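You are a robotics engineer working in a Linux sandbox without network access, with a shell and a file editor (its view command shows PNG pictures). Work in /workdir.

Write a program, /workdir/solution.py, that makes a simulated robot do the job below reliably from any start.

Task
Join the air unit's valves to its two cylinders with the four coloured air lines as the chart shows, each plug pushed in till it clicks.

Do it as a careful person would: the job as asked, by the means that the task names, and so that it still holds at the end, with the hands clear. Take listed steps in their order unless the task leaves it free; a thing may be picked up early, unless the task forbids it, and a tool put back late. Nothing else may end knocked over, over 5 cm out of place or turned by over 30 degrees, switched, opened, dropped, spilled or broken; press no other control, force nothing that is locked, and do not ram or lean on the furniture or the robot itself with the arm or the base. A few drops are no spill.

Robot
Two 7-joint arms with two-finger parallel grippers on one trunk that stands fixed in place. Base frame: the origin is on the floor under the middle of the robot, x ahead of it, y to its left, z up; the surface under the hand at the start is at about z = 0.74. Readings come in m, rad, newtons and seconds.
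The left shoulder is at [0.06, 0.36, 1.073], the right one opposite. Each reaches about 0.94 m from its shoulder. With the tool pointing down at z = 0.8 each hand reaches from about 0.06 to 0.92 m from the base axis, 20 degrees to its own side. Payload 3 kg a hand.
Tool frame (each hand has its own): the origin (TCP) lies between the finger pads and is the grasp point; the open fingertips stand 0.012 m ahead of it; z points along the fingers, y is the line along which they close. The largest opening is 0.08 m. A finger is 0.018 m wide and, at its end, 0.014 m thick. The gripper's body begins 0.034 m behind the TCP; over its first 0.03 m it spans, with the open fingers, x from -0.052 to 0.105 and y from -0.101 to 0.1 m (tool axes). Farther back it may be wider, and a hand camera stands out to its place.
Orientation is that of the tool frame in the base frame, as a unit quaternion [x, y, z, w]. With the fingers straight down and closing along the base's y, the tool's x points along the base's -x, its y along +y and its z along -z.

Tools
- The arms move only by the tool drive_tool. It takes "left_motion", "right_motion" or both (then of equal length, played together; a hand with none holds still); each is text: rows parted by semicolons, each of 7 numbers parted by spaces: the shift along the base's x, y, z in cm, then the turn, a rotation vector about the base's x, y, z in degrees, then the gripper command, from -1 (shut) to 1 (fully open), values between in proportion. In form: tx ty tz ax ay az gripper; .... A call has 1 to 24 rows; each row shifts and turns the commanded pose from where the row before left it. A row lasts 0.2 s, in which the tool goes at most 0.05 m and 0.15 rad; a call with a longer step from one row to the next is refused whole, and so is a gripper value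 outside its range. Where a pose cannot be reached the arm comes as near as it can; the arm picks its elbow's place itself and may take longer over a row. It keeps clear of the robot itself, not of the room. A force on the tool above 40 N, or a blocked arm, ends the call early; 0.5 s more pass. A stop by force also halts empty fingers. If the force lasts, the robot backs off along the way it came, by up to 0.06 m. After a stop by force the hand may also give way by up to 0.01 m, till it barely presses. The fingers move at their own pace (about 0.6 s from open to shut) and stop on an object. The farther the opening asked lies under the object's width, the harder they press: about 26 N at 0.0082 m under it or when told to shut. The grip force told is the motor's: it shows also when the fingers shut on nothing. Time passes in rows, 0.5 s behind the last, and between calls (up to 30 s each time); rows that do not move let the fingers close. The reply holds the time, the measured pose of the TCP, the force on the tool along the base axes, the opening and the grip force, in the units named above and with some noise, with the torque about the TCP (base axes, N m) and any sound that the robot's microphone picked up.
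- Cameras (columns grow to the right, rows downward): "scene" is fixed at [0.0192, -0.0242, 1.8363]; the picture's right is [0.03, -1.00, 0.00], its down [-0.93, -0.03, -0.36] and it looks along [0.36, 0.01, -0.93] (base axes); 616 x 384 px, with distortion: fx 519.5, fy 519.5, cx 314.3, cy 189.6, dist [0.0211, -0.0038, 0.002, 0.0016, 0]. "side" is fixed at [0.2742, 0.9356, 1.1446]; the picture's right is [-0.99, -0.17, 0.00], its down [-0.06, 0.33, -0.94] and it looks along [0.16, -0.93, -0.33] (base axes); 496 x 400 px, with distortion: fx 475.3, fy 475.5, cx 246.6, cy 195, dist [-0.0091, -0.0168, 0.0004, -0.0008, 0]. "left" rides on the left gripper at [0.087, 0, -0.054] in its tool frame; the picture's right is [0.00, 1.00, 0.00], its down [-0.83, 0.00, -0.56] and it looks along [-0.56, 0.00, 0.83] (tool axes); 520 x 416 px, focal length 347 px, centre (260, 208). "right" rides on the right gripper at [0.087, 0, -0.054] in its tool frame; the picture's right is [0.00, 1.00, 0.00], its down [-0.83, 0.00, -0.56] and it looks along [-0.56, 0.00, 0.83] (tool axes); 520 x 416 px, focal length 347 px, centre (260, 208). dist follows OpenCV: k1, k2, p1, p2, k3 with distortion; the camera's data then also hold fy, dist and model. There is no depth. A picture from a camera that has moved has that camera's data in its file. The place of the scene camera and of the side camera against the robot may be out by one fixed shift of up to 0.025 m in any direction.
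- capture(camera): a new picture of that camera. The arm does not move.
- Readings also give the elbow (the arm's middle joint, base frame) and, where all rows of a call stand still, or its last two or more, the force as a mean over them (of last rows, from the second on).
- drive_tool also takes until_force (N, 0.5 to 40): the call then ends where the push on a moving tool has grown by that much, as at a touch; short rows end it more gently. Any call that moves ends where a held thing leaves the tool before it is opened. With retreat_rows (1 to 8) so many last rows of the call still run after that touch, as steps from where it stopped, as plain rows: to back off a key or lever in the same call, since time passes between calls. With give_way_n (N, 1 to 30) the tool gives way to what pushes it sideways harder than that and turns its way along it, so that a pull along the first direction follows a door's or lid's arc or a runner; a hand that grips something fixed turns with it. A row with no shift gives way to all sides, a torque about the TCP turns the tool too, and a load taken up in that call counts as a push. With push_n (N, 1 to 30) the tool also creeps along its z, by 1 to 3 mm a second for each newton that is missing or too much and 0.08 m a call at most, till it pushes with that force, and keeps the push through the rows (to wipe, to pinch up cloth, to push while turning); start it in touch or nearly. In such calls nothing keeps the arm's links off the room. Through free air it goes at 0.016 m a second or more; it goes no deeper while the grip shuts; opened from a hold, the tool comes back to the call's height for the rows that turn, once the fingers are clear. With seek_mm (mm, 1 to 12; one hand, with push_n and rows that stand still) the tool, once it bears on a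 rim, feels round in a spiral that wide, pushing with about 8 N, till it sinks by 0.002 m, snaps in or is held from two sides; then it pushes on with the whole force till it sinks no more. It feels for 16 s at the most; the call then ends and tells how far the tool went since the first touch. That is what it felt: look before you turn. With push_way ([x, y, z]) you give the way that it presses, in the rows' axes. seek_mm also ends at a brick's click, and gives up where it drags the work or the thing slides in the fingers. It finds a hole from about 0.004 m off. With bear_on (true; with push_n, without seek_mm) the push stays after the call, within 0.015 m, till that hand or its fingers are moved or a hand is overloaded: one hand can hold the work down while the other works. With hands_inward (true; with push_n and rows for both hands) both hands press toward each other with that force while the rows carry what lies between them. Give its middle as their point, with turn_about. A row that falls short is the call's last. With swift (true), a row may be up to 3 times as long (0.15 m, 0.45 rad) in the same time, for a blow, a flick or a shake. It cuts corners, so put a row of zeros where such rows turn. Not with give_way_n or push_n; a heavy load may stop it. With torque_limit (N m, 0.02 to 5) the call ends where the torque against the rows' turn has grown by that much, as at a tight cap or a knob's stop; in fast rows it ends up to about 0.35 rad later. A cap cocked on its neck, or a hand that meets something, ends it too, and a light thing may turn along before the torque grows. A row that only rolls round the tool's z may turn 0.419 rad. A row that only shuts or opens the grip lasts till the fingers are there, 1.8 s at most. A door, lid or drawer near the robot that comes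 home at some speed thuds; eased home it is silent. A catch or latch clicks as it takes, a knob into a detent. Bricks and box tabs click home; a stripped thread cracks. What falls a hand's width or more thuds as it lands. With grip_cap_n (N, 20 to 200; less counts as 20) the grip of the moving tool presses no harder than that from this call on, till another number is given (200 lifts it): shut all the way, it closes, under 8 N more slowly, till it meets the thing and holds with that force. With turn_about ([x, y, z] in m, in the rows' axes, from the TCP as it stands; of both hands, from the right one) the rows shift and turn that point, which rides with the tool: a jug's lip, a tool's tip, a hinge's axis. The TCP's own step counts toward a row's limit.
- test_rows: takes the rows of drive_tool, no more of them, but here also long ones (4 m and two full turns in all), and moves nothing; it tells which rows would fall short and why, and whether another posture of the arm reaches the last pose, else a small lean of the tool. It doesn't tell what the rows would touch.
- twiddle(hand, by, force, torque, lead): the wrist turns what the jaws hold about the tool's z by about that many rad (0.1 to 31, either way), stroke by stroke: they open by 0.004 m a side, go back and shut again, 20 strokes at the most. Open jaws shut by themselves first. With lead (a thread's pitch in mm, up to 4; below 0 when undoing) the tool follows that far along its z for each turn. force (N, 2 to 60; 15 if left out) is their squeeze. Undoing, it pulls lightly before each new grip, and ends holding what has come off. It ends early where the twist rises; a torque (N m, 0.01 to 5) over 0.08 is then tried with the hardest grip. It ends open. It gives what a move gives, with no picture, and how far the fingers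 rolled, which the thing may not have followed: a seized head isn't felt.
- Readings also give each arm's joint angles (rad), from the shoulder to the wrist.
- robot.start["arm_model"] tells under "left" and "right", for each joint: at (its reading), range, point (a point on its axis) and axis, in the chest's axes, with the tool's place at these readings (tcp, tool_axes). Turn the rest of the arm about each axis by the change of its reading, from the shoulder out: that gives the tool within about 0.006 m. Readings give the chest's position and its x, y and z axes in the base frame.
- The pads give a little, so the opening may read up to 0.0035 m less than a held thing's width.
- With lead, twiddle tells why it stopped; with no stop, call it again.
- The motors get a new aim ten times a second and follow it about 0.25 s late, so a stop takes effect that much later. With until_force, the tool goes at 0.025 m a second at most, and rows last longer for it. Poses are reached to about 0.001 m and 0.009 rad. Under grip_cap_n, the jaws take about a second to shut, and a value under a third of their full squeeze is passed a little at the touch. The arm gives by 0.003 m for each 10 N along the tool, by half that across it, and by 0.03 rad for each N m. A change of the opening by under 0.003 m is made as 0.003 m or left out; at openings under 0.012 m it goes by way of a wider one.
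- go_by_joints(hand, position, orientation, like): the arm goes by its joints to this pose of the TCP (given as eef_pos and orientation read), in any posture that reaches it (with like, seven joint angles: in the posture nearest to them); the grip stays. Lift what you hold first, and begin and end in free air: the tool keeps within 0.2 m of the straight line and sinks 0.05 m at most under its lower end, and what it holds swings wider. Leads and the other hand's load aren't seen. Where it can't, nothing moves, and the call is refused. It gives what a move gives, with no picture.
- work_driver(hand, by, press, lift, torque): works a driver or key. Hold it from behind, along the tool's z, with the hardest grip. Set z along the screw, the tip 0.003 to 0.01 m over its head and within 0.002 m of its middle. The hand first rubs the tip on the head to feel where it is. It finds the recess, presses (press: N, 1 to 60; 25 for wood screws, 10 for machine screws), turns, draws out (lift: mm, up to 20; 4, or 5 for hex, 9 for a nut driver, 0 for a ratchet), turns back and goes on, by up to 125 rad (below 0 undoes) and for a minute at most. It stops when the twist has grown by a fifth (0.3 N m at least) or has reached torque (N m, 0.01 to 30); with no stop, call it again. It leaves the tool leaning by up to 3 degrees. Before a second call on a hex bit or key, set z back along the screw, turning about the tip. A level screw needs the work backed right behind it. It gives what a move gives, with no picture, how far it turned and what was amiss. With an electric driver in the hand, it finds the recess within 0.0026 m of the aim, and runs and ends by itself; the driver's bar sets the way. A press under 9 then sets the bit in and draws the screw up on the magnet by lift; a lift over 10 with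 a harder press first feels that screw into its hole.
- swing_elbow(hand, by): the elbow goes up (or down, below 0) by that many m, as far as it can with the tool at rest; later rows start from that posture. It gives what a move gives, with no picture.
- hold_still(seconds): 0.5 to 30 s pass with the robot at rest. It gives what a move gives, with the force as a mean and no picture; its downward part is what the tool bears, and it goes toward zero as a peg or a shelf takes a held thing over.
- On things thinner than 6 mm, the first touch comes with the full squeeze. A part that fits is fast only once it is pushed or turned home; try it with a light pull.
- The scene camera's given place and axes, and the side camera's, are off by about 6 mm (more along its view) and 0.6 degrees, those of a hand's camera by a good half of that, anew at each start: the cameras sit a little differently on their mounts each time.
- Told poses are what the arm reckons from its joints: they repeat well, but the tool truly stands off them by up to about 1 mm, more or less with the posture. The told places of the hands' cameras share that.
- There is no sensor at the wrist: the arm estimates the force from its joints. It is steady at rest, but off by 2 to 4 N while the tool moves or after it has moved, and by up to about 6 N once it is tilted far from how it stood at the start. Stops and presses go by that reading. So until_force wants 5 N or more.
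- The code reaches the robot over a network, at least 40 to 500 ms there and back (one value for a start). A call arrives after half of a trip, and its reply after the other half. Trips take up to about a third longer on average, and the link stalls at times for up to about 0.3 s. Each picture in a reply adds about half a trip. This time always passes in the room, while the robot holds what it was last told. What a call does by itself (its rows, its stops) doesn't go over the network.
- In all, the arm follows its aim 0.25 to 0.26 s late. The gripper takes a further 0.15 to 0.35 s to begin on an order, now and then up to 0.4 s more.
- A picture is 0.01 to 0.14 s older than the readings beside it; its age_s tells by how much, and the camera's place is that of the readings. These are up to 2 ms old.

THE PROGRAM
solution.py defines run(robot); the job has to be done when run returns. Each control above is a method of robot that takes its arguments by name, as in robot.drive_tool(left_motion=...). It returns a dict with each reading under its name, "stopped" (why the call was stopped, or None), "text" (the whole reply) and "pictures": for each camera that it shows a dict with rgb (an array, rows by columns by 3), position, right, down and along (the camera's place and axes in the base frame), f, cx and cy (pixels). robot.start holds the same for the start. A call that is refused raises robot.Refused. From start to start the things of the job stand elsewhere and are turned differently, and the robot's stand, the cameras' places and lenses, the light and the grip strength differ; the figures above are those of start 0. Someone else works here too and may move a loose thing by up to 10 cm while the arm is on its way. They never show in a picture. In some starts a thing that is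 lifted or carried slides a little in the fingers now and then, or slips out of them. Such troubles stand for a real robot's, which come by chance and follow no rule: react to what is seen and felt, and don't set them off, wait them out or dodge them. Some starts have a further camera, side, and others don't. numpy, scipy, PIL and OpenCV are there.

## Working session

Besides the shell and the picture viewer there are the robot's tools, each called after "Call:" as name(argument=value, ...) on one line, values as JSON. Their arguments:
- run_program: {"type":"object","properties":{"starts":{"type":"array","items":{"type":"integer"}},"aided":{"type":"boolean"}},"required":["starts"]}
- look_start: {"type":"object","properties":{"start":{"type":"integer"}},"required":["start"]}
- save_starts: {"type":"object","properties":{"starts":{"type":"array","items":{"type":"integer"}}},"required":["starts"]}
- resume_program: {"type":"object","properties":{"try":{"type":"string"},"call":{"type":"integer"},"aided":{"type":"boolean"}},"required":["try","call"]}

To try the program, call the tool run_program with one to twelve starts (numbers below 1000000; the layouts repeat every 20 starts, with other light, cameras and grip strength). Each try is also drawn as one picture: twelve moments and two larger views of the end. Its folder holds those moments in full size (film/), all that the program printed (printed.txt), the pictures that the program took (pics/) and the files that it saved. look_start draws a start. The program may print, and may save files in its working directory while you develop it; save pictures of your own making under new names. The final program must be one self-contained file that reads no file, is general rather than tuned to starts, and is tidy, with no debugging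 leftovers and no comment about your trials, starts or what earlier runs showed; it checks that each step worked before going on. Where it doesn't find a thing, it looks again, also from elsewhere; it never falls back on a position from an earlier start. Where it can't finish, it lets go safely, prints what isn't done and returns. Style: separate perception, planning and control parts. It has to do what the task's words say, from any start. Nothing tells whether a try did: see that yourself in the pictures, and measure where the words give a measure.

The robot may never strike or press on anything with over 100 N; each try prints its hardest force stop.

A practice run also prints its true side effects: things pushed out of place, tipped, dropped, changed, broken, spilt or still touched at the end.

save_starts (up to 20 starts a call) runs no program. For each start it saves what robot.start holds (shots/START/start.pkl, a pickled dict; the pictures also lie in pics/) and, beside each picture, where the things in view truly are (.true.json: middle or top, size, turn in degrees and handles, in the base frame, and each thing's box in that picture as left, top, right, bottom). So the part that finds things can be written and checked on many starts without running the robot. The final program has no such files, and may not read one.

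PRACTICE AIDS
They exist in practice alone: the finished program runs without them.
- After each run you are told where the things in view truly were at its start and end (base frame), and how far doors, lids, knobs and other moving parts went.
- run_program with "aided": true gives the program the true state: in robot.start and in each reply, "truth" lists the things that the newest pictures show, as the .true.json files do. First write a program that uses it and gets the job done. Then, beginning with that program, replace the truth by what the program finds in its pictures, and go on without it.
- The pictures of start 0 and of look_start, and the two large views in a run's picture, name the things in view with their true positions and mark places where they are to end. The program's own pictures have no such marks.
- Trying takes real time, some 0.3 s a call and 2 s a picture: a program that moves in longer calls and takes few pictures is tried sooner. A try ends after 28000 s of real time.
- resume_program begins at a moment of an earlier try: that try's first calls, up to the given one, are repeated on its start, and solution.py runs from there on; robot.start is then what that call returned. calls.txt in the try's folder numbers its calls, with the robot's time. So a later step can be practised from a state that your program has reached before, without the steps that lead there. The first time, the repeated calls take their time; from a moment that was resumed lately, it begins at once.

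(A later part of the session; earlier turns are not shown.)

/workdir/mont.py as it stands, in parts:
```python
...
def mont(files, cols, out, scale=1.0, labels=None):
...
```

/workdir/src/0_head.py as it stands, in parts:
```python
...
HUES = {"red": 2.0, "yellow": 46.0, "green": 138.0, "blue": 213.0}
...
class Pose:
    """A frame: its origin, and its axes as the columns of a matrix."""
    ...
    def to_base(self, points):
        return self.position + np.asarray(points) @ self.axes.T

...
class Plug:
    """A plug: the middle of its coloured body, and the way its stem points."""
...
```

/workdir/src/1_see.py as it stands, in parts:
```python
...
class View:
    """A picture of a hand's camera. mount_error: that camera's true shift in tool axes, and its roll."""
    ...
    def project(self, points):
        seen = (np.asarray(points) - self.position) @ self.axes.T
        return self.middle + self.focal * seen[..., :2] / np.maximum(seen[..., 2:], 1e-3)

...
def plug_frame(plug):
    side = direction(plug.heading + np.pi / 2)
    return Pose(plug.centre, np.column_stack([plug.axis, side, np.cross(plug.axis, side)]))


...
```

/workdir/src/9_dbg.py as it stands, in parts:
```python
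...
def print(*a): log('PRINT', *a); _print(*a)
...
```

```bash
cd /workdir && cat src/2_plan.py src/3_act.py
```

```text
# ======================================================================================
# Planning
# ======================================================================================

SHOULDER = np.array([0.06, 0.36])
ARM_REACH = 0.78
LEAN = np.radians(6)            # lifts the gripper's front over the valves' buttons
STEEP_LEAN = np.radians(17)     # for a plug that lies close under the ports
HOVER = 0.09
HANG_HEIGHT = 0.37              # a line held at this height hangs free of the table

# The unit's left half as blocks on the table: (x from, x to, y from, y to, top).
UNIT_BLOCKS = ((-0.022, 0.088, 0.0, 0.25, 0.004), (0.009, 0.057, 0.115, 0.21, 0.055), (0.022, 0.042, 0.21, 0.24, 0.04),
               (0.009, 0.085, 0.0, 0.078, 0.056), (0.022, 0.05, 0.0, 0.076, 0.087))
CHART_BLOCKS = ((-0.11, 0.16, -0.22, 0.22, 0.07), (-0.06, 0.16, -0.22, 0.22, 0.14),
                (-0.02, 0.16, -0.22, 0.22, 0.21), (0.02, 0.16, -0.22, 0.22, 0.28))


# ---- Room to move ---------------------------------------------------------------------

def wrist_heading(hand, pose):
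    """The tool's heading, counted the way round that the wrist can turn, and what is left of its range."""
    x, y = pose.position[:2] - SHOULDER * [1, SIDES[hand]]
    middle = np.arctan2(y, x) - SIDES[hand] * np.radians(45)
    turn = wrapped(pose.heading - middle)
    return middle + turn, np.radians(155) - abs(turn)


def stretch(hand, pose):
    return np.linalg.norm(pose.position[:2] - SHOULDER * [1, SIDES[hand]])


def within_reach(hand, pose):
    return stretch(hand, pose) < ARM_REACH and wrist_heading(hand, pose)[1] > 0


def poses_between(hand, start, end, spacing):
    """Evenly spaced poses from start to end."""
    swing = (wrist_heading(hand, end)[0] - wrist_heading(hand, start)[0]) * UP
    tilt = (Rotation.from_rotvec(-swing) * Rotation.from_matrix(end.axes @ start.axes.T)).as_rotvec()
    shift = end.position - start.position
    count = int(np.ceil(max(np.linalg.norm(shift) / spacing, np.linalg.norm(swing + tilt) / 0.125, 1)))
    return [Pose(start.position + share * shift,
                 (Rotation.from_rotvec(share * swing) * Rotation.from_rotvec(share * tilt)).as_matrix() @ start.axes)
            for share in np.linspace(0, 1, count + 1)]


def hand_underside(opening):
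    """Points on the fingers, the gripper's body, its camera and the wrist, in tool axes."""
    def sheet(x_from, x_to, half_width, z):
        return grid(np.linspace(x_from, x_to, int((x_to - x_from) / 0.008) + 2),
                    np.linspace(-half_width, half_width, int(half_width / 0.004) + 2), [z])

    finger = np.vstack([grid([-0.009, 0, 0.009], [0, 0.007, 0.014], [0.012]), grid([-0.011, 0.011], [0.018], [-0.005]),
                        grid([-0.012, 0.012], [0.025], [-0.02])]) + [0, opening / 2, 0]
    wrist = [[0.09 * np.cos(a), 0.09 * np.sin(a), z] for a in np.arange(0, 6.2, 0.3) for z in (-0.1, -0.2)]
    return np.vstack([finger, finger * [1, -1, 1], sheet(-0.032, 0.032, 0.102, -0.034),
                      sheet(-0.052, -0.036, 0.04, -0.04), sheet(0.065, 0.105, 0.025, -0.036), wrist])


class Room:
    """What the hands must keep off: the unit, the plugs in its ports and the chart."""

    def __init__(self, unit, chart, filled_ports):
        self.unit = unit
        blocks = [*UNIT_BLOCKS, *[(x0, x1, -y1, -y0, top) for x0, x1, y0, y1, top in UNIT_BLOCKS]]
        blocks += [(0.0, 0.009, y - 0.009, y + 0.009, 0.051) for y in PORT_OFFSETS]
        blocks += [(-0.036, 0.0, y - 0.0075, y + 0.0075, 0.0495) for y in PORT_OFFSETS[sorted(filled_ports)]]
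        self.solids = [(unit.frame, np.array(blocks))] + ([(chart.frame, np.array(CHART_BLOCKS))] if chart else [])

    def distance(self, points):
        """From the nearest of these points to the nearest block; below 0 inside one."""
        nearest = np.inf
        for frame, blocks in self.solids:
            x, y, z = frame.to_local(points).T[..., None]
            gaps = np.stack([np.maximum(blocks[:, 0] - x, x - blocks[:, 1]),
                             np.maximum(blocks[:, 2] - y, y - blocks[:, 3]), z - blocks[:, 4]])
            nearest = min(nearest, (np.linalg.norm(np.maximum(gaps, 0), axis=0) + np.minimum(gaps.max(0), 0)).min())
        return nearest

    def clearance(self, pose, opening):
        return self.distance(pose.to_base(hand_underside(opening)))

    def spot(self, x, y, z, heading=0.0, lean=LEAN):
        """A pose of the tool, given in the unit's frame."""
        return tool_pose(self.unit.frame.to_base([x, y, z]), self.unit.heading + heading, lean)

    def raised(self, pose, height):
        return pose.shifted(max(0.0, self.unit.table + height - pose.position[2]) * UP)

    def route(self, hand, start, end):
        """Up, across and down, no higher than it has to be."""
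        for height in (0.075, 0.12, 0.2, HANG_HEIGHT):
            across = [self.raised(start, height), self.raised(end, height)]
            if all(self.clearance(pose, 0.04) > 0.012 for pose in poses_between(hand, *across, 0.02)):
                break
        return [*across, end]


# ---- Grasps ---------------------------------------------------------------------------

@dataclass(frozen=True)
class Grasp:
    """A pose of the tool at a lying plug. grip is the TCP in the plug's frame."""
    pose: Pose
    lean: float
    grip: np.ndarray
    opening: float
    cost: float


def plan_grasp(hand, plug, view, room, backward=False):
    """The best way to take a lying plug, or None.

    The fingers may come down askew, as the plug turns into line when they shut.
    """
    grasps = []
    for skew, lean in grid(np.radians([0, -12, 12, -24, 24, -36, 36]), [LEAN, STEEP_LEAN]):
        fingertips = 0.012 * np.cos(lean) + 0.009 * np.sin(lean)
        grip = np.array([0.012 * skew ** 2 - 0.002, 0.0, fingertips + 0.0017 - PLUG_RADIUS])
        pose = tool_pose(plug_frame(plug).to_base(grip), plug.heading + skew + backward * np.pi, lean)
        if not within_reach(hand, pose):
            continue
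        for play in (0.012, 0.007):
            opening = play + 2 * (PLUG_RADIUS / np.cos(skew) + 0.009 * abs(np.tan(skew)))
            clearance = room.clearance(pose, opening)
            if clearance < 0.001:
                continue
            swept = grid(np.linspace(-0.01, 0.01, 9), np.linspace(0.006, opening / 2 + 0.015, 10), [0.012])
            swept = pose.to_base(np.vstack([swept, swept * [1, -1, 1]]))
            cost = (abs(skew) + 4 * (lean - LEAN) + 30 * (0.012 - play) + 200 * max(0.0, 0.007 - clearance)
                    + 12 * litter(view, swept, plug))
            grasps.append(Grasp(pose, lean, grip, opening, cost))
    return min(grasps, key=lambda grasp: grasp.cost, default=None)


def held_plug(tool, grasp, colour):
    """Where the plug is if the tool still holds it as it was grasped."""
    return Plug(colour, upright_pose(tool.position, tool.heading).to_base(-grasp.grip), tool.heading)


def seating_pose(room, port, tool, grasp, plug):
    """The tool's pose with the held plug home in that port; None if the plug has slid or tipped too far."""
    grip = plug_frame(plug).to_local(tool.position)
    pose = tool_pose(plug_frame(plug_in_port(room.unit, port, plug.colour)).to_base(grip), room.unit.heading,
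                     grasp.lean - np.clip(plug.pitch, -np.radians(8), grasp.lean - np.radians(3)))
    firm = np.linalg.norm(grip - grasp.grip) < 0.0045 and -np.radians(11) < plug.pitch < np.radians(6)
    return pose if firm and room.clearance(pose, 2 * PLUG_RADIUS) > 0.001 else None


# ---- Carrying a line ------------------------------------------------------------------

def lifting_route(room, grasp):
    """Draws a line away from the unit's end and up, till it hangs, then to the front of the unit."""
    x, y, _ = room.unit.frame.to_local(grasp.position)
    if x < -0.07:
        return [grasp.shifted(0.05 * UP), room.spot(max(x, -0.1), y, HANG_HEIGHT)]
    clear = np.sign(y) * max(abs(y), 0.37)
    beside = Pose(room.spot(x, clear, 0.12).position, grasp.axes)
    return [grasp.shifted(0.05 * UP), beside, room.spot(min(x, 0.08), clear, HANG_HEIGHT), room.spot(-0.07, clear, HANG_HEIGHT)]


def landing_route(room, first, second):
    """Lowers a hanging line before its first port so that its other plug comes to lie before the second."""
    span = PORT_OFFSETS[second] - PORT_OFFSETS[first]
    aside = np.sign(span) * np.interp(abs(span), [0.07, 0.18], [0.07, 0.15])
    y = PORT_OFFSETS[first]
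    return [room.spot(-0.065, y + aside, HANG_HEIGHT), room.spot(-0.065, y + aside, 0.31),
            room.spot(-0.15, y + 0.75 * aside, 0.215), room.spot(-0.15, y, 0.095)]


def landing_zone(room, first, second):
    """Points of the table that the line will cover as it comes down."""
    near, far = PORT_OFFSETS[first], PORT_OFFSETS[second]
    far += np.sign(far - near) * 0.07
    return room.unit.frame.to_base(grid(np.linspace(-0.19, -0.06, 8), np.linspace(near, far, 12), [0.0]))


def free_spot(room, hand, views, near_y):
    """A bare place of the table before the unit, in the unit's frame, where a plug can be laid down."""
    def cost(spot):
        patch = room.unit.frame.to_base(spot + grid(np.linspace(-0.04, 0.04, 21), np.linspace(-0.04, 0.04, 21), [0.0]))
        return (40 * max(litter(view, patch) for view in views) + 6 * abs(spot[1] - near_y) + 10 * abs(spot[0] + 0.14)
                + 10 * (not within_reach(hand, room.spot(*spot))))

    return min(grid([-0.11, -0.14, -0.17], near_y + np.arange(-0.09, 0.091, 0.03), [0.0]), key=cost)


# ---- What to do next ------------------------------------------------------------------

@dataclass(frozen=True)
class Move:
    """Take this end with this hand to this port, or with no port to a free spot."""
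    end: LooseEnd
    hand: str
    backward: bool
    port: object
    cost: float

    @property
    def key(self):
        return self.end.plug.colour, self.hand, self.backward, self.port


def plan_moves(ends, room, lines, filled_ports, tries):
    """All ways to get on with the open lines, the best first. ends holds each colour's loose ends."""
    moves = []
    for colour, ports in lines.items():
        others = [end for other in ends if other != colour for end in ends[other]]
        buried = any(lies_under(own.view, colour, own.tube, other.plug.colour, other.tube)
                     for own in ends[colour] for other in others)
        for end, hand, backward in product(ends[colour], HANDS, (False, True)):
            grasp = plan_grasp(hand, end.plug, end.view, room, backward)
            if grasp is None:
                continue
            options = {None: (9, [])}
            for port, other_port in (ports, ports[::-1]):
                if backward or port in filled_ports:
                    continue
                options[port] = (0, [room.spot(-0.02, PORT_OFFSETS[port], PORT_HEIGHT)])
                if other_port not in filled_ports:
                    options[port] = (3 + landing_cost(end, others, room, port, other_port, filled_ports),
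                                     options[port][1] + landing_route(room, port, other_port))
            for port, (cost, poses) in options.items():
                if all(within_reach(hand, pose) for pose in poses):
                    cost += grasp.cost + 2.5 * buried + 2 * max(stretch(hand, pose) for pose in [grasp.pose, *poses])
                    moves.append(Move(end, hand, backward, port, cost))
    return sorted(moves, key=lambda move: move.cost + 0.6 * tries[move.key] ** 2)


def landing_cost(end, others, room, first, second, filled_ports):
    """Counts against a line curling the wrong way, other lines in the way, and a long line laid before a short one.

    A line that itself lies before the unit is better taken early.
    """
    wrong_curl = (1 - end.curl * np.sign(PORT_OFFSETS[second] - PORT_OFFSETS[first])) / 2
    zone = landing_zone(room, first, second)[:, None, :2]
    in_the_way = any(np.linalg.norm(zone - other.tube[:, :2], axis=2).min() < 0.025 for other in others)
    covers = any(port not in filled_ports for port in range(min(first, second) + 1, max(first, second)))
    x, y, _ = room.unit.frame.to_local(end.plug.centre)
    before_unit = x < 0 and abs(y) < 0.24
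    return 4 * wrong_curl + 3 * in_the_way + 2.5 * covers + 0.6 * (first not in VALVE_PORTS) - 1.2 * before_unit


# ======================================================================================
# Control
# ======================================================================================

class Setback(Exception):
    """A step did not work; the message says what was seen or felt."""


def steps_along(hand, poses, spacing):
    """The (shift, turn) of each row that takes the hand through these poses."""
    path = poses[:1]
    for pose in poses[1:]:
        if pose is poses[-1] or not np.allclose(np.c_[pose.position, pose.axes], np.c_[path[-1].position, path[-1].axes]):
            path += poses_between(hand, path[-1], pose, spacing)[1:]
    return [np.r_[end.position - start.position, Rotation.from_matrix(end.axes @ start.axes.T).as_rotvec()]
            for start, end in zip(path, path[1:])]


class Arms:
    """Both arms with their grippers, cameras and the microphone."""
    ROW_SECONDS = 0.2
    ROWS_PER_CALL = 24
    ROWS_PER_SWING = 5
    FULL_OPENING = 0.08

    def __init__(self, robot):
        self.robot = robot
        self.reading = robot.start
        self.asked_opening = {hand: self.FULL_OPENING for hand in HANDS}
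        self.mount_error = {hand: np.zeros(4) for hand in HANDS}
        self.clicks = 0

    def pose(self, hand):
        return Pose(np.array(self.reading[f"{hand}_eef_pos"]),
                    Rotation.from_quat(self.reading[f"{hand}_orientation"]).as_matrix())

    def opening(self, hand):
        return self.reading[f"{hand}_opening"]

    def snapshot(self, hand):
        """A new picture with the readings that belong to it."""
        return self.robot.capture(camera=hand)["pictures"][hand], self.pose(hand), self.opening(hand)

    def look(self, hand):
        return View(*self.snapshot(hand), self.mount_error[hand])

    def drive(self, steps, **options):
        """Plays each hand's steps, all hands together. Returns why that ended early, or None."""
        count = max(map(len, steps.values()))
        for first in range(0, count, self.ROWS_PER_CALL):
            motions = {}
            for hand, own in steps.items():
                rows = (own + [np.zeros(6)] * count)[first:min(first + self.ROWS_PER_CALL, count)]
                grip = 2 * self.asked_opening[hand] / self.FULL_OPENING - 1
                motions[f"{hand}_motion"] = "; ".join(
                    " ".join(f"{value:.4f}" for value in (*row[:3] * 100, *np.degrees(row[3:]), grip)) for row in rows)
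            self.reading = self.robot.drive_tool(**motions, **options)
            heard = [line for line in self.reading["text"].splitlines() if line.startswith("heard")]
            self.clicks += any("snap" in line or "click" in line for line in heard)
            if self.reading["stopped"]:
                return self.reading["stopped"]
        return None

    def follow(self, routes, speed=0.22, settle=0, steady=False, **options):
        """Takes each hand through its poses. Returns why that ended early, or None.

        With steady, each change of speed is spread over one swing of a hanging line, which keeps it calm.
        """
        steps = {}
        for hand, route in routes.items():
            own = steps_along(hand, [self.pose(hand), *route], speed * self.ROW_SECONDS)
            if steady:
                spread = np.ones(self.ROWS_PER_SWING) / self.ROWS_PER_SWING
                own = list(np.apply_along_axis(np.convolve, 0, np.array(own), spread))
            steps[hand] = own + [np.zeros(6)] * settle
        return self.drive(steps, **options)

    def go(self, routes, **options):
        """Like follow, for hands that have to arrive."""
        stopped = self.follow(routes, **options)
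        for hand, route in routes.items():
            miss = np.linalg.norm(self.pose(hand).position - route[-1].position)
            if stopped or miss > 0.008:
                raise Setback(f"the {hand} hand ended {miss:.3f} m short ({stopped or 'no stop was told'})")

    def set_opening(self, hand, opening):
        self.asked_opening[hand] = opening
        self.drive({hand: [np.zeros(6)] * 3})

    def push(self, hand, way, force):
        """Presses that way, feeling round for a hole, till the tool sinks no more."""
        self.drive({hand: [np.zeros(6)] * 3}, push_n=force, seek_mm=5, push_way=[float(part) for part in way])
```

```bash
cd /workdir && cat src/4_job.py src/9_dbg.py dev.py rep.py tr.py t16.py t14.py
```

```text
# ======================================================================================
# The job
# ======================================================================================

class Job:
    MOST_ROUNDS = 22
    # Where the left hand looks from, the right one opposite: (x, y, height, lean in degrees).
    UNIT_LOOKOUTS = ((0.33, 0.30, 0.36, 0), (0.40, 0.18, 0.36, 0), (0.28, 0.18, 0.40, -5), (0.48, 0.25, 0.38, 0))
    LINE_LOOKOUTS = ((-0.14, 0.28, 0.39, -4), (-0.14, 0.46, 0.36, -14), (-0.08, 0.17, 0.33, -16), (0.02, 0.42, 0.36, -6))
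    CHART_LOOKOUTS = ((-0.05, 0.0, 0.41, 22), (0.0, 0.06, 0.40, 16), (-0.1, -0.06, 0.38, 26), (-0.12, 0.1, 0.41, 22))
    PORT_LOOKOUT = (-0.01, 0.15, 0.19, 0)

    def __init__(self, robot):
        self.arms = Arms(robot)
        self.unit = self.chart = None
        self.views = []
        self.held = {}
        self.filled_ports, self.ajar_ports = set(), set()
        self.tries = Counter()

    @property
    def room(self):
        return Room(self.unit, self.chart, self.filled_ports)

    def open_lines(self):
        return {colour: ports for colour, ports in self.chart.lines.items() if not self.filled_ports >= set(ports)}

    def colour_at(self, port):
        return next(colour for colour, ports in self.chart.lines.items() if port in ports)

    def do(self):
        self.find_unit()
        self.measure_unit()
        self.read_chart()
        for _ in range(self.MOST_ROUNDS):
            try:
                if self.ajar_ports:
                    self.press_again(self.ajar_ports.pop())
                elif self.open_lines():
                    self.make(self.choose_move())
                else:
                    self.inspect(self.look_with_both(*self.PORT_LOOKOUT))
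                    if not self.ajar_ports and not self.open_lines():
                        break
            except Setback as setback:
                print(f"Setback: {setback}")
                self.let_go()
                self.inspect(self.look_with_both(*self.PORT_LOOKOUT))
        self.travel({hand: self.room.spot(-0.14, 0.4 * SIDES[hand], HANG_HEIGHT) for hand in HANDS})

    def choose_move(self):
        moves = plan_moves(self.find_lines(), self.room, self.open_lines(), self.filled_ports, self.tries)
        log('moves', [(*m.key, round(float(m.cost), 1), round(m.end.curl, 1)) for m in moves[:4]])
        if not moves:
            raise Setback("no loose plug can be taken")
        self.tries[moves[0].key] += 1
        return moves[0]

    # ---- Getting about ----------------------------------------------------------------

    def travel(self, targets, **options):
        self.arms.go({hand: self.room.route(hand, self.arms.pose(hand), target) for hand, target in targets.items()},
                     **options)

    def travel_alone(self, hand, target):
        """Takes this hand there while the other one goes out of its way."""
        other = HANDS[hand == "left"]
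        self.travel({hand: target, other: self.room.spot(-0.14, 0.52 * SIDES[other], HANG_HEIGHT)}, settle=1)

    def look_with_both(self, x, y, height, lean):
        self.travel({hand: self.room.spot(x, y * SIDES[hand], height, lean=np.radians(lean)) for hand in HANDS}, settle=1)
        return [self.arms.look(hand) for hand in HANDS]

    # ---- Looking ----------------------------------------------------------------------

    def find_unit(self):
        arms = self.arms
        snapshots = {hand: [arms.snapshot(hand)] for hand in HANDS}
        for x, y, height, lean in self.UNIT_LOOKOUTS:
            arms.go({hand: [tool_pose([x, y * SIDES[hand], NOMINAL_TABLE + height], 0.0, np.radians(lean))]
                     for hand in HANDS}, settle=1)
            errors = {}
            for hand in HANDS:
                snapshots[hand].append(arms.snapshot(hand))
                errors[hand] = find_mount_error([View(*snapshot, np.zeros(4)) for snapshot in snapshots[hand]])
            arms.mount_error.update({hand: error for hand, error in errors.items() if error is not None})
            self.unit = find_unit([View(*snapshots[hand][-1], arms.mount_error[hand]) for hand in HANDS]) or self.unit
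            if self.unit and all(error is not None for error in errors.values()):
                return
        if self.unit is None:
            raise Setback("the air unit was not found")

    def measure_unit(self):
        for x, y, height in ((-0.05, 0.15, 0.15), (-0.03, 0.17, 0.12), (-0.07, 0.16, 0.18)):
            views = self.look_with_both(x, y, height, 0)
            unit, ports = refine_unit(self.unit, views, 0.012)
            unit, ports = refine_unit(unit, views, 0.004)
            log('unit', self.unit.frame.position.round(4), '->', unit.frame.position.round(4), round(np.degrees(unit.heading), 2), ports)
            if len(ports) >= 4:
                self.unit = unit
                return
        raise Setback("the unit's ports were not seen clearly")

    def read_chart(self):
        for x, y, height, lean in self.CHART_LOOKOUTS:
            self.travel_alone("left", self.room.spot(x, y, height, lean=np.radians(lean)))
            self.chart = read_chart(self.arms.look("left"), self.unit.table)
            if self.chart:
                log('chart', self.unit.frame.to_local(self.chart.frame.position).round(3), round(np.degrees(self.chart.frame.heading)), self.chart.lines)
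                return
        raise Setback("the chart could not be read")

    def find_lines(self):
        """The loose ends of each unfinished line."""
        self.views = []
        for lookout in self.LINE_LOOKOUTS:
            self.views += self.look_with_both(*lookout)
            ends = {colour: find_loose_ends(self.views, colour, self.unit, self.chart, self.filled_ports)
                    for colour in self.open_lines()}
            log('ends', {c: [(*self.unit.frame.to_local(e.plug.centre)[:2].round(3).tolist(), round(np.degrees(e.plug.heading))) for e in E] for c, E in ends.items()})
            if all(len(ends[colour]) >= len(set(ports) - self.filled_ports) for colour, ports in self.open_lines().items()):
                break
        return ends

    def inspect(self, views):
        """Notes the ports whose plugs these views show to be out again, or not quite home."""
        for port in sorted(self.filled_ports):
            gaps = [find_port_gap(view, self.unit, port, self.colour_at(port)) for view in views]
            gaps = [gap for gap in gaps if gap is not None]
            log('gap', port, np.round(np.array(gaps) * 1000, 1)) if any(v.shows([self.unit.port(port)])[0] for v in views) else 0
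            if gaps and min(gaps) > 0.003 and self.tries["press", port] < 2:
                self.ajar_ports.add(port)
            elif not gaps and any(find_port_hole(view, self.unit, port, 0.002) is not None for view in views):
                print(f"The plug has come out of {PORT_NAMES[port]}")
                self.filled_ports.remove(port)
                self.ajar_ports.discard(port)

    # ---- Handling one plug ------------------------------------------------------------

    def make(self, move):
        hand, colour = move.hand, move.end.plug.colour
        grasp = self.pick_up(move)
        if move.port is None:
            self.lay_down(hand, colour)
            return
        other_port, = set(self.chart.lines[colour]) - {move.port}
        if other_port not in self.filled_ports:
            landing = landing_route(self.room, move.port, other_port)
            self.arms.go({hand: lifting_route(self.room, grasp.pose)}, speed=0.18, steady=True)
            self.arms.go({hand: landing[:1]}, speed=0.2, steady=True)
            self.arms.go({hand: landing[1:]}, speed=0.14, steady=True)
        self.plug_in(hand, grasp, move.port)

    def pick_up(self, move):
        arms, hand, plug = self.arms, move.hand, move.end.plug
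        grasp = plan_grasp(hand, plug, move.end.view, self.room, move.backward)
        arms.asked_opening[hand] = 0.04
        self.travel_alone(hand, tool_pose(grasp.pose.position + HOVER * UP, grasp.pose.heading, LEAN))
        view = arms.look(hand)
        near = [seen for seen in find_plugs(view, plug.colour, plug.centre[2], self.chart)
                if np.linalg.norm(seen.centre - plug.centre) < 0.015 and abs(wrapped(seen.heading - plug.heading)) < 0.5]
        grasp = plan_grasp(hand, near[0], view, self.room, move.backward) if near else None
        if grasp is None:
            raise Setback(f"from close by, the {plug.colour} plug is not where it can be taken")
        log('grasp', plug.colour, 'moved', (1000 * (near[0].centre - plug.centre)[:2]).round(1), 'skew', round(np.degrees(wrapped(grasp.pose.heading - near[0].heading))), 'lean', round(np.degrees(grasp.lean)), 'open', round(grasp.opening, 3), 'cost', round(grasp.cost, 2), 'clear', round(self.room.clearance(grasp.pose, grasp.opening), 4))
        self.take(hand, grasp.pose, grasp.opening, plug.colour)
        return grasp

    def take(self, hand, pose, opening, colour):
        arms = self.arms
        arms.asked_opening[hand] = opening
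        arms.go({hand: [pose.shifted(0.025 * UP)]}, speed=0.12, settle=2)
        stopped = arms.follow({hand: [pose]}, speed=0.025, until_force=8)
        if arms.pose(hand).position[2] > pose.position[2] + 0.003:
            raise Setback(f"the hand met something on its way down to the {colour} plug")
        arms.set_opening(hand, 0.0)
        log('down', bool(stopped), (1000 * (arms.pose(hand).position - pose.position)).round(1), 'opening', arms.opening(hand))
        self.held[hand] = colour
        self.check_grip(hand)

    def check_grip(self, hand):
        if not 0.01 < self.arms.opening(hand) < 0.015:
            raise Setback(f"the fingers are {self.arms.opening(hand):.4f} m apart, which is not a plug's width")

    def plug_in(self, hand, grasp, port):
        arms, forward, colour = self.arms, direction(self.unit.heading), self.colour_at(port)
        for _ in range(2):
            self.travel({hand: self.room.spot(-0.055, PORT_OFFSETS[port], 0.075, lean=grasp.lean)}, speed=0.12, settle=1)
            self.check_grip(hand)
            plug = find_held_plug(arms.look(hand), held_plug(arms.pose(hand), grasp, colour))
            log('held', plug and ((1000 * (plug_frame(plug).to_local(arms.pose(hand).position) - grasp.grip)).round(1), round(float(np.degrees(plug.pitch)), 1)))
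            seat = plug and seating_pose(self.room, port, arms.pose(hand), grasp, plug)
            if seat is None:
                raise Setback(f"the {colour} plug has slid between the fingers")
            arms.go({hand: [seat.shifted(-0.032 * forward), seat.shifted(-0.025 * forward)]}, speed=0.06, settle=2)
            if self.press(hand, seat):
                self.leave_in_port(hand, port)
                return
            arms.go({hand: [arms.pose(hand).shifted(-0.025 * forward)]}, speed=0.03)
        raise Setback(f"the {colour} plug did not click into {PORT_NAMES[port]}")

    def press(self, hand, seat):
        """Brings the held plug to a touch and pushes it on. Tells whether it clicked."""
        arms, forward, clicks = self.arms, direction(self.unit.heading), self.arms.clicks
        stopped = arms.follow({hand: [seat]}, speed=0.012, until_force=7)
        log('touch', (1000 * (arms.pose(hand).position - seat.position)).round(1), arms.clicks - clicks, bool(stopped))
        for force in (22, 30):
            if arms.clicks == clicks:
                self.check_grip(hand)
                arms.push(hand, forward, force)
                log('pushed', force, (1000 * (arms.pose(hand).position - seat.position)).round(1), arms.clicks - clicks)
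        return arms.clicks > clicks

    def leave_in_port(self, hand, port):
        self.filled_ports.add(port)
        self.release(hand)
        self.travel({hand: self.room.spot(-0.01, PORT_OFFSETS[port], 0.15, lean=0.0)}, settle=1)
        self.inspect([self.arms.look(hand)])

    def press_again(self, port):
        """Takes hold of a plug that stands out of its port and pushes it home."""
        self.tries["press", port] += 1
        seat = self.room.spot(-PLUG_SHOULDER - 0.006, PORT_OFFSETS[port], PORT_HEIGHT + 0.005)
        hand = min(HANDS, key=lambda hand: stretch(hand, seat))
        self.arms.asked_opening[hand] = 0.024
        self.travel_alone(hand, seat.shifted(0.05 * UP))
        self.take(hand, seat, 0.024, self.colour_at(port))
        self.arms.push(hand, direction(self.unit.heading), 30)
        self.leave_in_port(hand, port)

    def lay_down(self, hand, colour):
        arms, room = self.arms, self.room
        tool = arms.pose(hand)
        y = np.clip(self.unit.frame.to_local(tool.position)[1], -0.2, 0.2)
        for port in self.filled_ports.intersection(self.chart.lines[colour]):
            y = np.clip(y, PORT_OFFSETS[port] - 0.13, PORT_OFFSETS[port] + 0.13)
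        x, y, _ = free_spot(room, hand, self.views, y)
        spot = room.spot(x, y, PLUG_RADIUS + 0.008, tool.heading - self.unit.heading)
        self.travel({hand: spot.shifted(0.02 * UP)}, speed=0.12)
        arms.follow({hand: [spot]}, speed=0.025, until_force=8)
        self.release(hand)

    def release(self, hand):
        self.held.pop(hand, None)
        self.arms.set_opening(hand, 0.024)
        self.arms.go({hand: [self.arms.pose(hand).shifted(0.04 * UP)]}, speed=0.08)

    def let_go(self):
        """Frees the hands: a plug that is off the table is laid down, unless it is in a port."""
        for hand, colour in list(self.held.items()):
            x, y, z = self.unit.frame.to_local(self.arms.pose(hand).position)
            port = int(np.argmin(np.abs(PORT_OFFSETS - y)))
            if self.arms.opening(hand) < 0.009 or z < 0.025:
                self.release(hand)
            elif x > -0.028 and z < 0.06 and port in self.chart.lines[colour]:
                self.leave_in_port(hand, port)
            else:
                self.lay_down(hand, colour)


def run(robot):
    job = Job(robot)
    try:
        job.do()
    except Setback as setback:
        print(f"Not done: {setback}")


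import pickle as _pk
_LOG, _CALLS, _R = [], [], []
def log(*a):
    _LOG.append(f"[{len(_CALLS)}] " + ' '.join(map(str, a)))
class _Spy:
    def __init__(s, r): s.r = r; s.start = r.start; s.Refused = r.Refused
    def __getattr__(s, n):
        def f(**k):
            o = getattr(s.r, n)(**k)
            _CALLS.append((n, k, {a: b for a, b in o.items() if a != 'pictures'}))
            for l in o['text'].splitlines():
                if l.startswith('heard'): log('   ', l)
            if o['stopped'] and 'as much as was asked' not in o['stopped'] and 'bears again' not in o['stopped']: log('    STOP', o['stopped'])
            return o
        return f
_run = run
_Job = Job.__init__
def _init(self, robot): _Job(self, robot); _R.append(self)
Job.__init__ = _init
_print = print
def print(*a): log('PRINT', *a); _print(*a)
def run(robot):
    try: _run(_Spy(robot))
    finally:
        j = _R[-1]
        open('log.txt', 'w').write('\n'.join(_LOG) + '\n')
        _pk.dump(dict(calls=_CALLS, mount=j.arms.mount_error, unit=j.unit and (j.unit.frame.position, j.unit.heading), chart=j.chart and (j.chart.frame.position, j.chart.frame.heading, j.chart.lines)), open('log.pkl', 'wb'))
import glob,pickle,numpy as np
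src=''.join(open(f).read() for f in sorted(glob.glob('/workdir/src/[0-3]_*.py')))
exec(compile(src,'src','exec'))
def tool_of(l,h): return Pose(np.array(l[h+'_eef_pos']),Rotation.from_quat(l[h+'_orientation']).as_matrix())
def mkview(p,l,h,e=np.zeros(4)): return View(p,tool_of(l,h),l[h+'_opening'],e)
def survey(s):
    L=pickle.load(open(f'/workdir/runs/007_start{s}/log.pkl','rb'))
    E={}
    for h in HANDS: E[h]=find_mount_error([mkview(r['pictures'][h],l,h) for n,hh,r,l in L if n in('start','B') and hh in (h,None)])
    return E,{(n,h):(mkview(r['pictures'][h],l,h,E[h]),r['truth']) for n,h,r,l in L[1:]}
import json,re,os
from PIL import Image
class Run:
    def __init__(s,d):
        s.d=d if os.path.isdir(d) else sorted(glob.glob('/workdir/runs/'+d+'*'))[0]
        s.L=pickle.load(open(s.d+'/log.pkl','rb')); s.calls=[None]+s.L['calls']; s.log=open(s.d+'/log.txt').read().splitlines()
        s.unit=Unit(upright_pose(*s.L['unit'])); c=s.L['chart']; s.chart=c and Chart(upright_pose(c[0],c[1]),c[2])
    def reading(s,n):
        while s.calls[n][0]=='capture' or 'left_eef_pos' not in s.calls[n][2]: n-=1
        return s.calls[n][2]
    def hand(s,n): return s.calls[n][1]['camera']
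    def picture(s,n):
        F=sorted((f for f in glob.glob(s.d+'/pics/*.png') if not os.path.basename(f).startswith('000')),key=lambda f:int(os.path.basename(f).split('_')[0]))
        f=F[sum(c[0]=='capture' for c in s.calls[1:n])]; assert s.hand(n) in os.path.basename(f)
        j=json.load(open(f[:-3]+'json')); j['rgb']=np.array(Image.open(f).convert('RGB')); j['file']=f; return j
    def view(s,n): h=s.hand(n); return mkview(s.picture(n),s.reading(n),h,s.L['mount'][h])
    def marks(s,tag): return [(int(m.group(1)),m.group(2)) for l in s.log for m in [re.match(r'\[(\d+)\] '+tag+r'(.*)',l)] if m]
    def true_plugs(s,n):
        out=[]
        for t in s.calls[n][2].get('truth',[]):
            if 'tube plug' in t['name']:
                h=np.radians(t['yaw']+90); p=np.radians(t['tilt']-90); out.append(Plug(t['name'].split()[0],np.array(t['centre'])-0.0065*direction(h,p),h,p))
        return out
def outline(im,view,plug,col,z=1):
    f=plug_frame(plug)
    for part in (PLUG_SLEEVE,PLUG_BODY,PLUG_NUT):
        cv2.polylines(im,[cv2.convexHull(np.rint(view.project(f.to_base(plug_part_points(part)))*z).astype(np.int32))],True,col,1)
"""rep.py RUN: short report per start."""
import sys,glob,re,json,pickle,numpy as np
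for d in sorted(glob.glob('runs/%03d_*'%int(sys.argv[1])),key=lambda d:int(d.split('start')[1])):
    L=open(d+'/log.txt').read().splitlines(); s=int(d.split('start')[1])
    c=lambda k:sum(k in l for l in L)
    gaps=[float(x) for l in L if '] gap' in l for x in re.findall(r'-?\d+\.\d*',l)]
    print(f"== {s} (layout {s%20}) grasps {c('] grasp')} snaps {c('heard: snap')} push30 {c('pushed 30')} surveys {c('] ends')}/{c('] moves')} gaps {min(gaps,default=0)}..{max(gaps,default=0)} unseen {sum(l.endswith('[]') and '] gap' in l for l in L)}")
    for l in L:
        if 'PRINT' in l or 'STOP' in l or ('heard' in l and 'snap' not in l): print('   ',l[:170])
from dev import *
import sys
np.set_printoptions(precision=3,suppress=True,linewidth=200)
R=Run(sys.argv[1]); a,b=int(sys.argv[2]),int(sys.argv[3]); h=sys.argv[4]; c=sys.argv[5] if len(sys.argv)>5 else None
F=R.unit.frame
for n in range(a,min(b+1,len(R.calls))):
    k,arg,o=R.calls[n]
    if k=='capture': continue
    t=tool_of(o,h); rows=len(arg.get(h+'_motion','').split(';'))
    s=f"{n} r{rows} {'U' if 'until_force' in arg else 'P' if 'push_n' in arg else ' '} tcp {F.to_local(t.position)} h{round(np.degrees(t.heading))} o{o[h+'_opening']}"
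    if c=='j': s+=f" j {o[h+'_joint angles']} "+' | '.join(l[:150] for l in o['text'].splitlines() if ('short' in l or 'reach' in l or 'limit' in l))
    elif c: s+=' '+' '.join(f"{F.to_local(p.centre)} h{round(np.degrees(wrapped(p.heading)))} p{round(np.degrees(p.pitch))}" for p in R.true_plugs(n) if p.colour==c)
    print(s)
from dev import *
from mont import mont
import sys
rows=[]
for d in sorted(glob.glob('runs/01[01]_*')):
    R=Run(d)
    for n,t in R.marks('held'):
        v=R.view(n); T=min(R.true_plugs(n),key=lambda p:np.linalg.norm(p.centre-v.tool.position))
        rows.append(dict(d=d,n=n,pic=R.picture(n),tool=(v.tool.position,v.tool.axes),opening=v.opening,mount=R.L['mount'][R.hand(n)],true=(T.colour,T.centre,T.heading,T.pitch),txt=t))
pickle.dump(rows,open('v/held.pkl','wb'))
bad=[r for r in rows if '011' in r['d']]
for r in bad: r['err']=float(r['txt'].split()[-1].rstrip(')'))-np.degrees(r['true'][3]) if 'None' not in r['txt'] else 99
print(len(rows),np.round(sorted(r['err'] for r in bad)))
bad.sort(key=lambda r:-abs(r['err']))
ims=[]
for r in bad[:8]:
    v=View(r['pic'],Pose(*r['tool']),r['opening'],r['mount']); c=r['true'][0]
    im=cv2.resize(r['pic']['rgb'][270:400,215:305,::-1],None,fx=2.2,fy=2.2,interpolation=cv2.INTER_CUBIC)
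    t=cv2.resize((np.dstack([v.tint(c)]*3)*255).astype(np.uint8)[270:400,215:305],None,fx=2.2,fy=2.2)
    ims.append(np.vstack([im,t])); print(r['d'],r['n'],r['txt'],round(np.degrees(r['true'][3])))
mont(ims,8,'v/a.png',1.0)
from dev import *
import sys
H=[];G=[];S=[]
for d in sys.argv[1:]:
    R=Run(d)
    for n,t in R.marks('held'):
        v=R.view(n); tool=v.tool; T=min(R.true_plugs(n),key=lambda p:np.linalg.norm(p.centre-tool.position))
        e=held_plug(tool,T.colour); p=find_held_plug(v,e); F=plug_frame(e)
        tip=lambda q:(1000*F.to_local(q.centre+0.03*q.axis))
        if p is None: print('none',d,n); continue
        H.append([*(tip(p)-tip(T)),np.degrees(p.pitch-T.pitch),PlugPicture(v,e,True).likeness(p)])
        if abs(T.pitch)>0.12 or abs(tip(T)[0]-30)>3.5: print(d,n,'true',tip(T).round(1),round(np.degrees(T.pitch)),'est',tip(p).round(1),round(np.degrees(p.pitch)))
    for n,t in R.marks('grasp'):
        v=R.view(n); c=t.split()[0]
        T=min((p for p in R.true_plugs(n) if p.colour==c),key=lambda p:np.linalg.norm((p.centre-v.tool.position)[:2]))
        p=min(find_plugs(v,c,R.unit.table+0.007,R.chart),key=lambda p:np.linalg.norm(p.centre-T.centre))
        G.append([*(1000*plug_frame(T).to_local(p.centre)),np.degrees(wrapped(p.heading-T.heading)),PlugPicture(v,p).likeness(p)])
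np.set_printoptions(precision=2,suppress=True)
for A in (H,G): A=np.array(A); print(len(A),'mean',A.mean(0),'sd',A.std(0),'min',A.min(0),'max',A.max(0))
```

```bash
cd /workdir && cat mont.py && cat > t17.py <<'E'
from dev import *
from mont import mont
rows=pickle.load(open('v/held.pkl','rb'))
P=np.array([np.degrees(r['true'][3]) for r in rows]); print(np.round(np.sort(P),1))
idx=list(np.argsort(-abs(P))[:6])
for c in HUES: idx+= [i for i,r in enumerate(rows) if r['true'][0]==c and abs(P[i])<2][::9][:3]
ims=[]
for i in idx[:18]:
    r=rows[i]; v=View(r['pic'],Pose(*r['tool']),r['opening'],r['mount']); T=Plug(*r['true'])
    c=v.project(v.tool.position).astype(int)
    im=cv2.resize(r['pic']['rgb'][:,:,::-1],None,fx=3,fy=3,interpolation=cv2.INTER_CUBIC)
    f=plug_frame(T)
    for x,rad in ((-0.017,0.0025),(-0.011,0.0033),(-0.011,0.006),(-0.009,0.007),(0.011,0.007),(0.017,0.0073)):
        p=v.project(f.to_base([x,0,rad]))*3+1
        cv2.line(im,(int(p[0])+40,int(p[1])),(int(p[0])+70,int(p[1])),(255,0,255),1)
    im=im[260*3:416*3,(c[0]-35)*3:(c[0]+35)*3].copy()
    cv2.putText(im,f"{i} {P[i]:.0f}",(2,15),0,0.5,(255,255,255),1)
    ims.append(im)
mont(ims,9,'v/a.png',1.0)
E
python3 t17.py
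```

```text
import cv2, numpy as np, sys
def mont(files, cols, out, scale=1.0, labels=None):
    ims=[cv2.imread(f) if isinstance(f,str) else f for f in files]
    ims=[i for i in ims if i is not None]
    h=max(i.shape[0] for i in ims); w=max(i.shape[1] for i in ims)
    rows=(len(ims)+cols-1)//cols
    M=np.zeros((rows*h,cols*w,3),np.uint8)
    for k,i in enumerate(ims):
        r,c=divmod(k,cols); M[r*h:r*h+i.shape[0],c*w:c*w+i.shape[1]]=i
        if labels: cv2.putText(M,str(labels[k]),(c*w+4,r*h+18),0,0.6,(0,255,255),2)
    if scale!=1: M=cv2.resize(M,None,fx=scale,fy=scale,interpolation=cv2.INTER_CUBIC if scale>1 else cv2.INTER_AREA)
    cv2.imwrite(out,M)
[-7. -5. -5. -5. -4. -4. -4. -3. -3. -3. -2. -2. -2. -2. -2. -2. -1. -1.
 -1. -1. -1. -1. -1. -1. -1. -1. -1. -1. -1. -1. -1.  0.  0.  0.  0.  0.
  0.  0.  0.  0.  0.  0.  0.  0.  0.  0.  0.  0.  0.  0.  0.  0.  0.  0.
  0.  0.  0.  0.  0.  0.  0.  0.  0.  0.  0.  0.  0.  0.  0.  0.  0.  0.
  0.  1.  1.  1.  1.  1.  1.  1.  1.  1.  1.  1.  1.  1.  1.  1.  1.  1.
  1.  1.  1.  1.  1.  1.  1.  2.  2.  2.  2.  3.  3.  4.  4.  5.  5.  5.
  7.  9. 16. 17. 20. 24. 29.]
```

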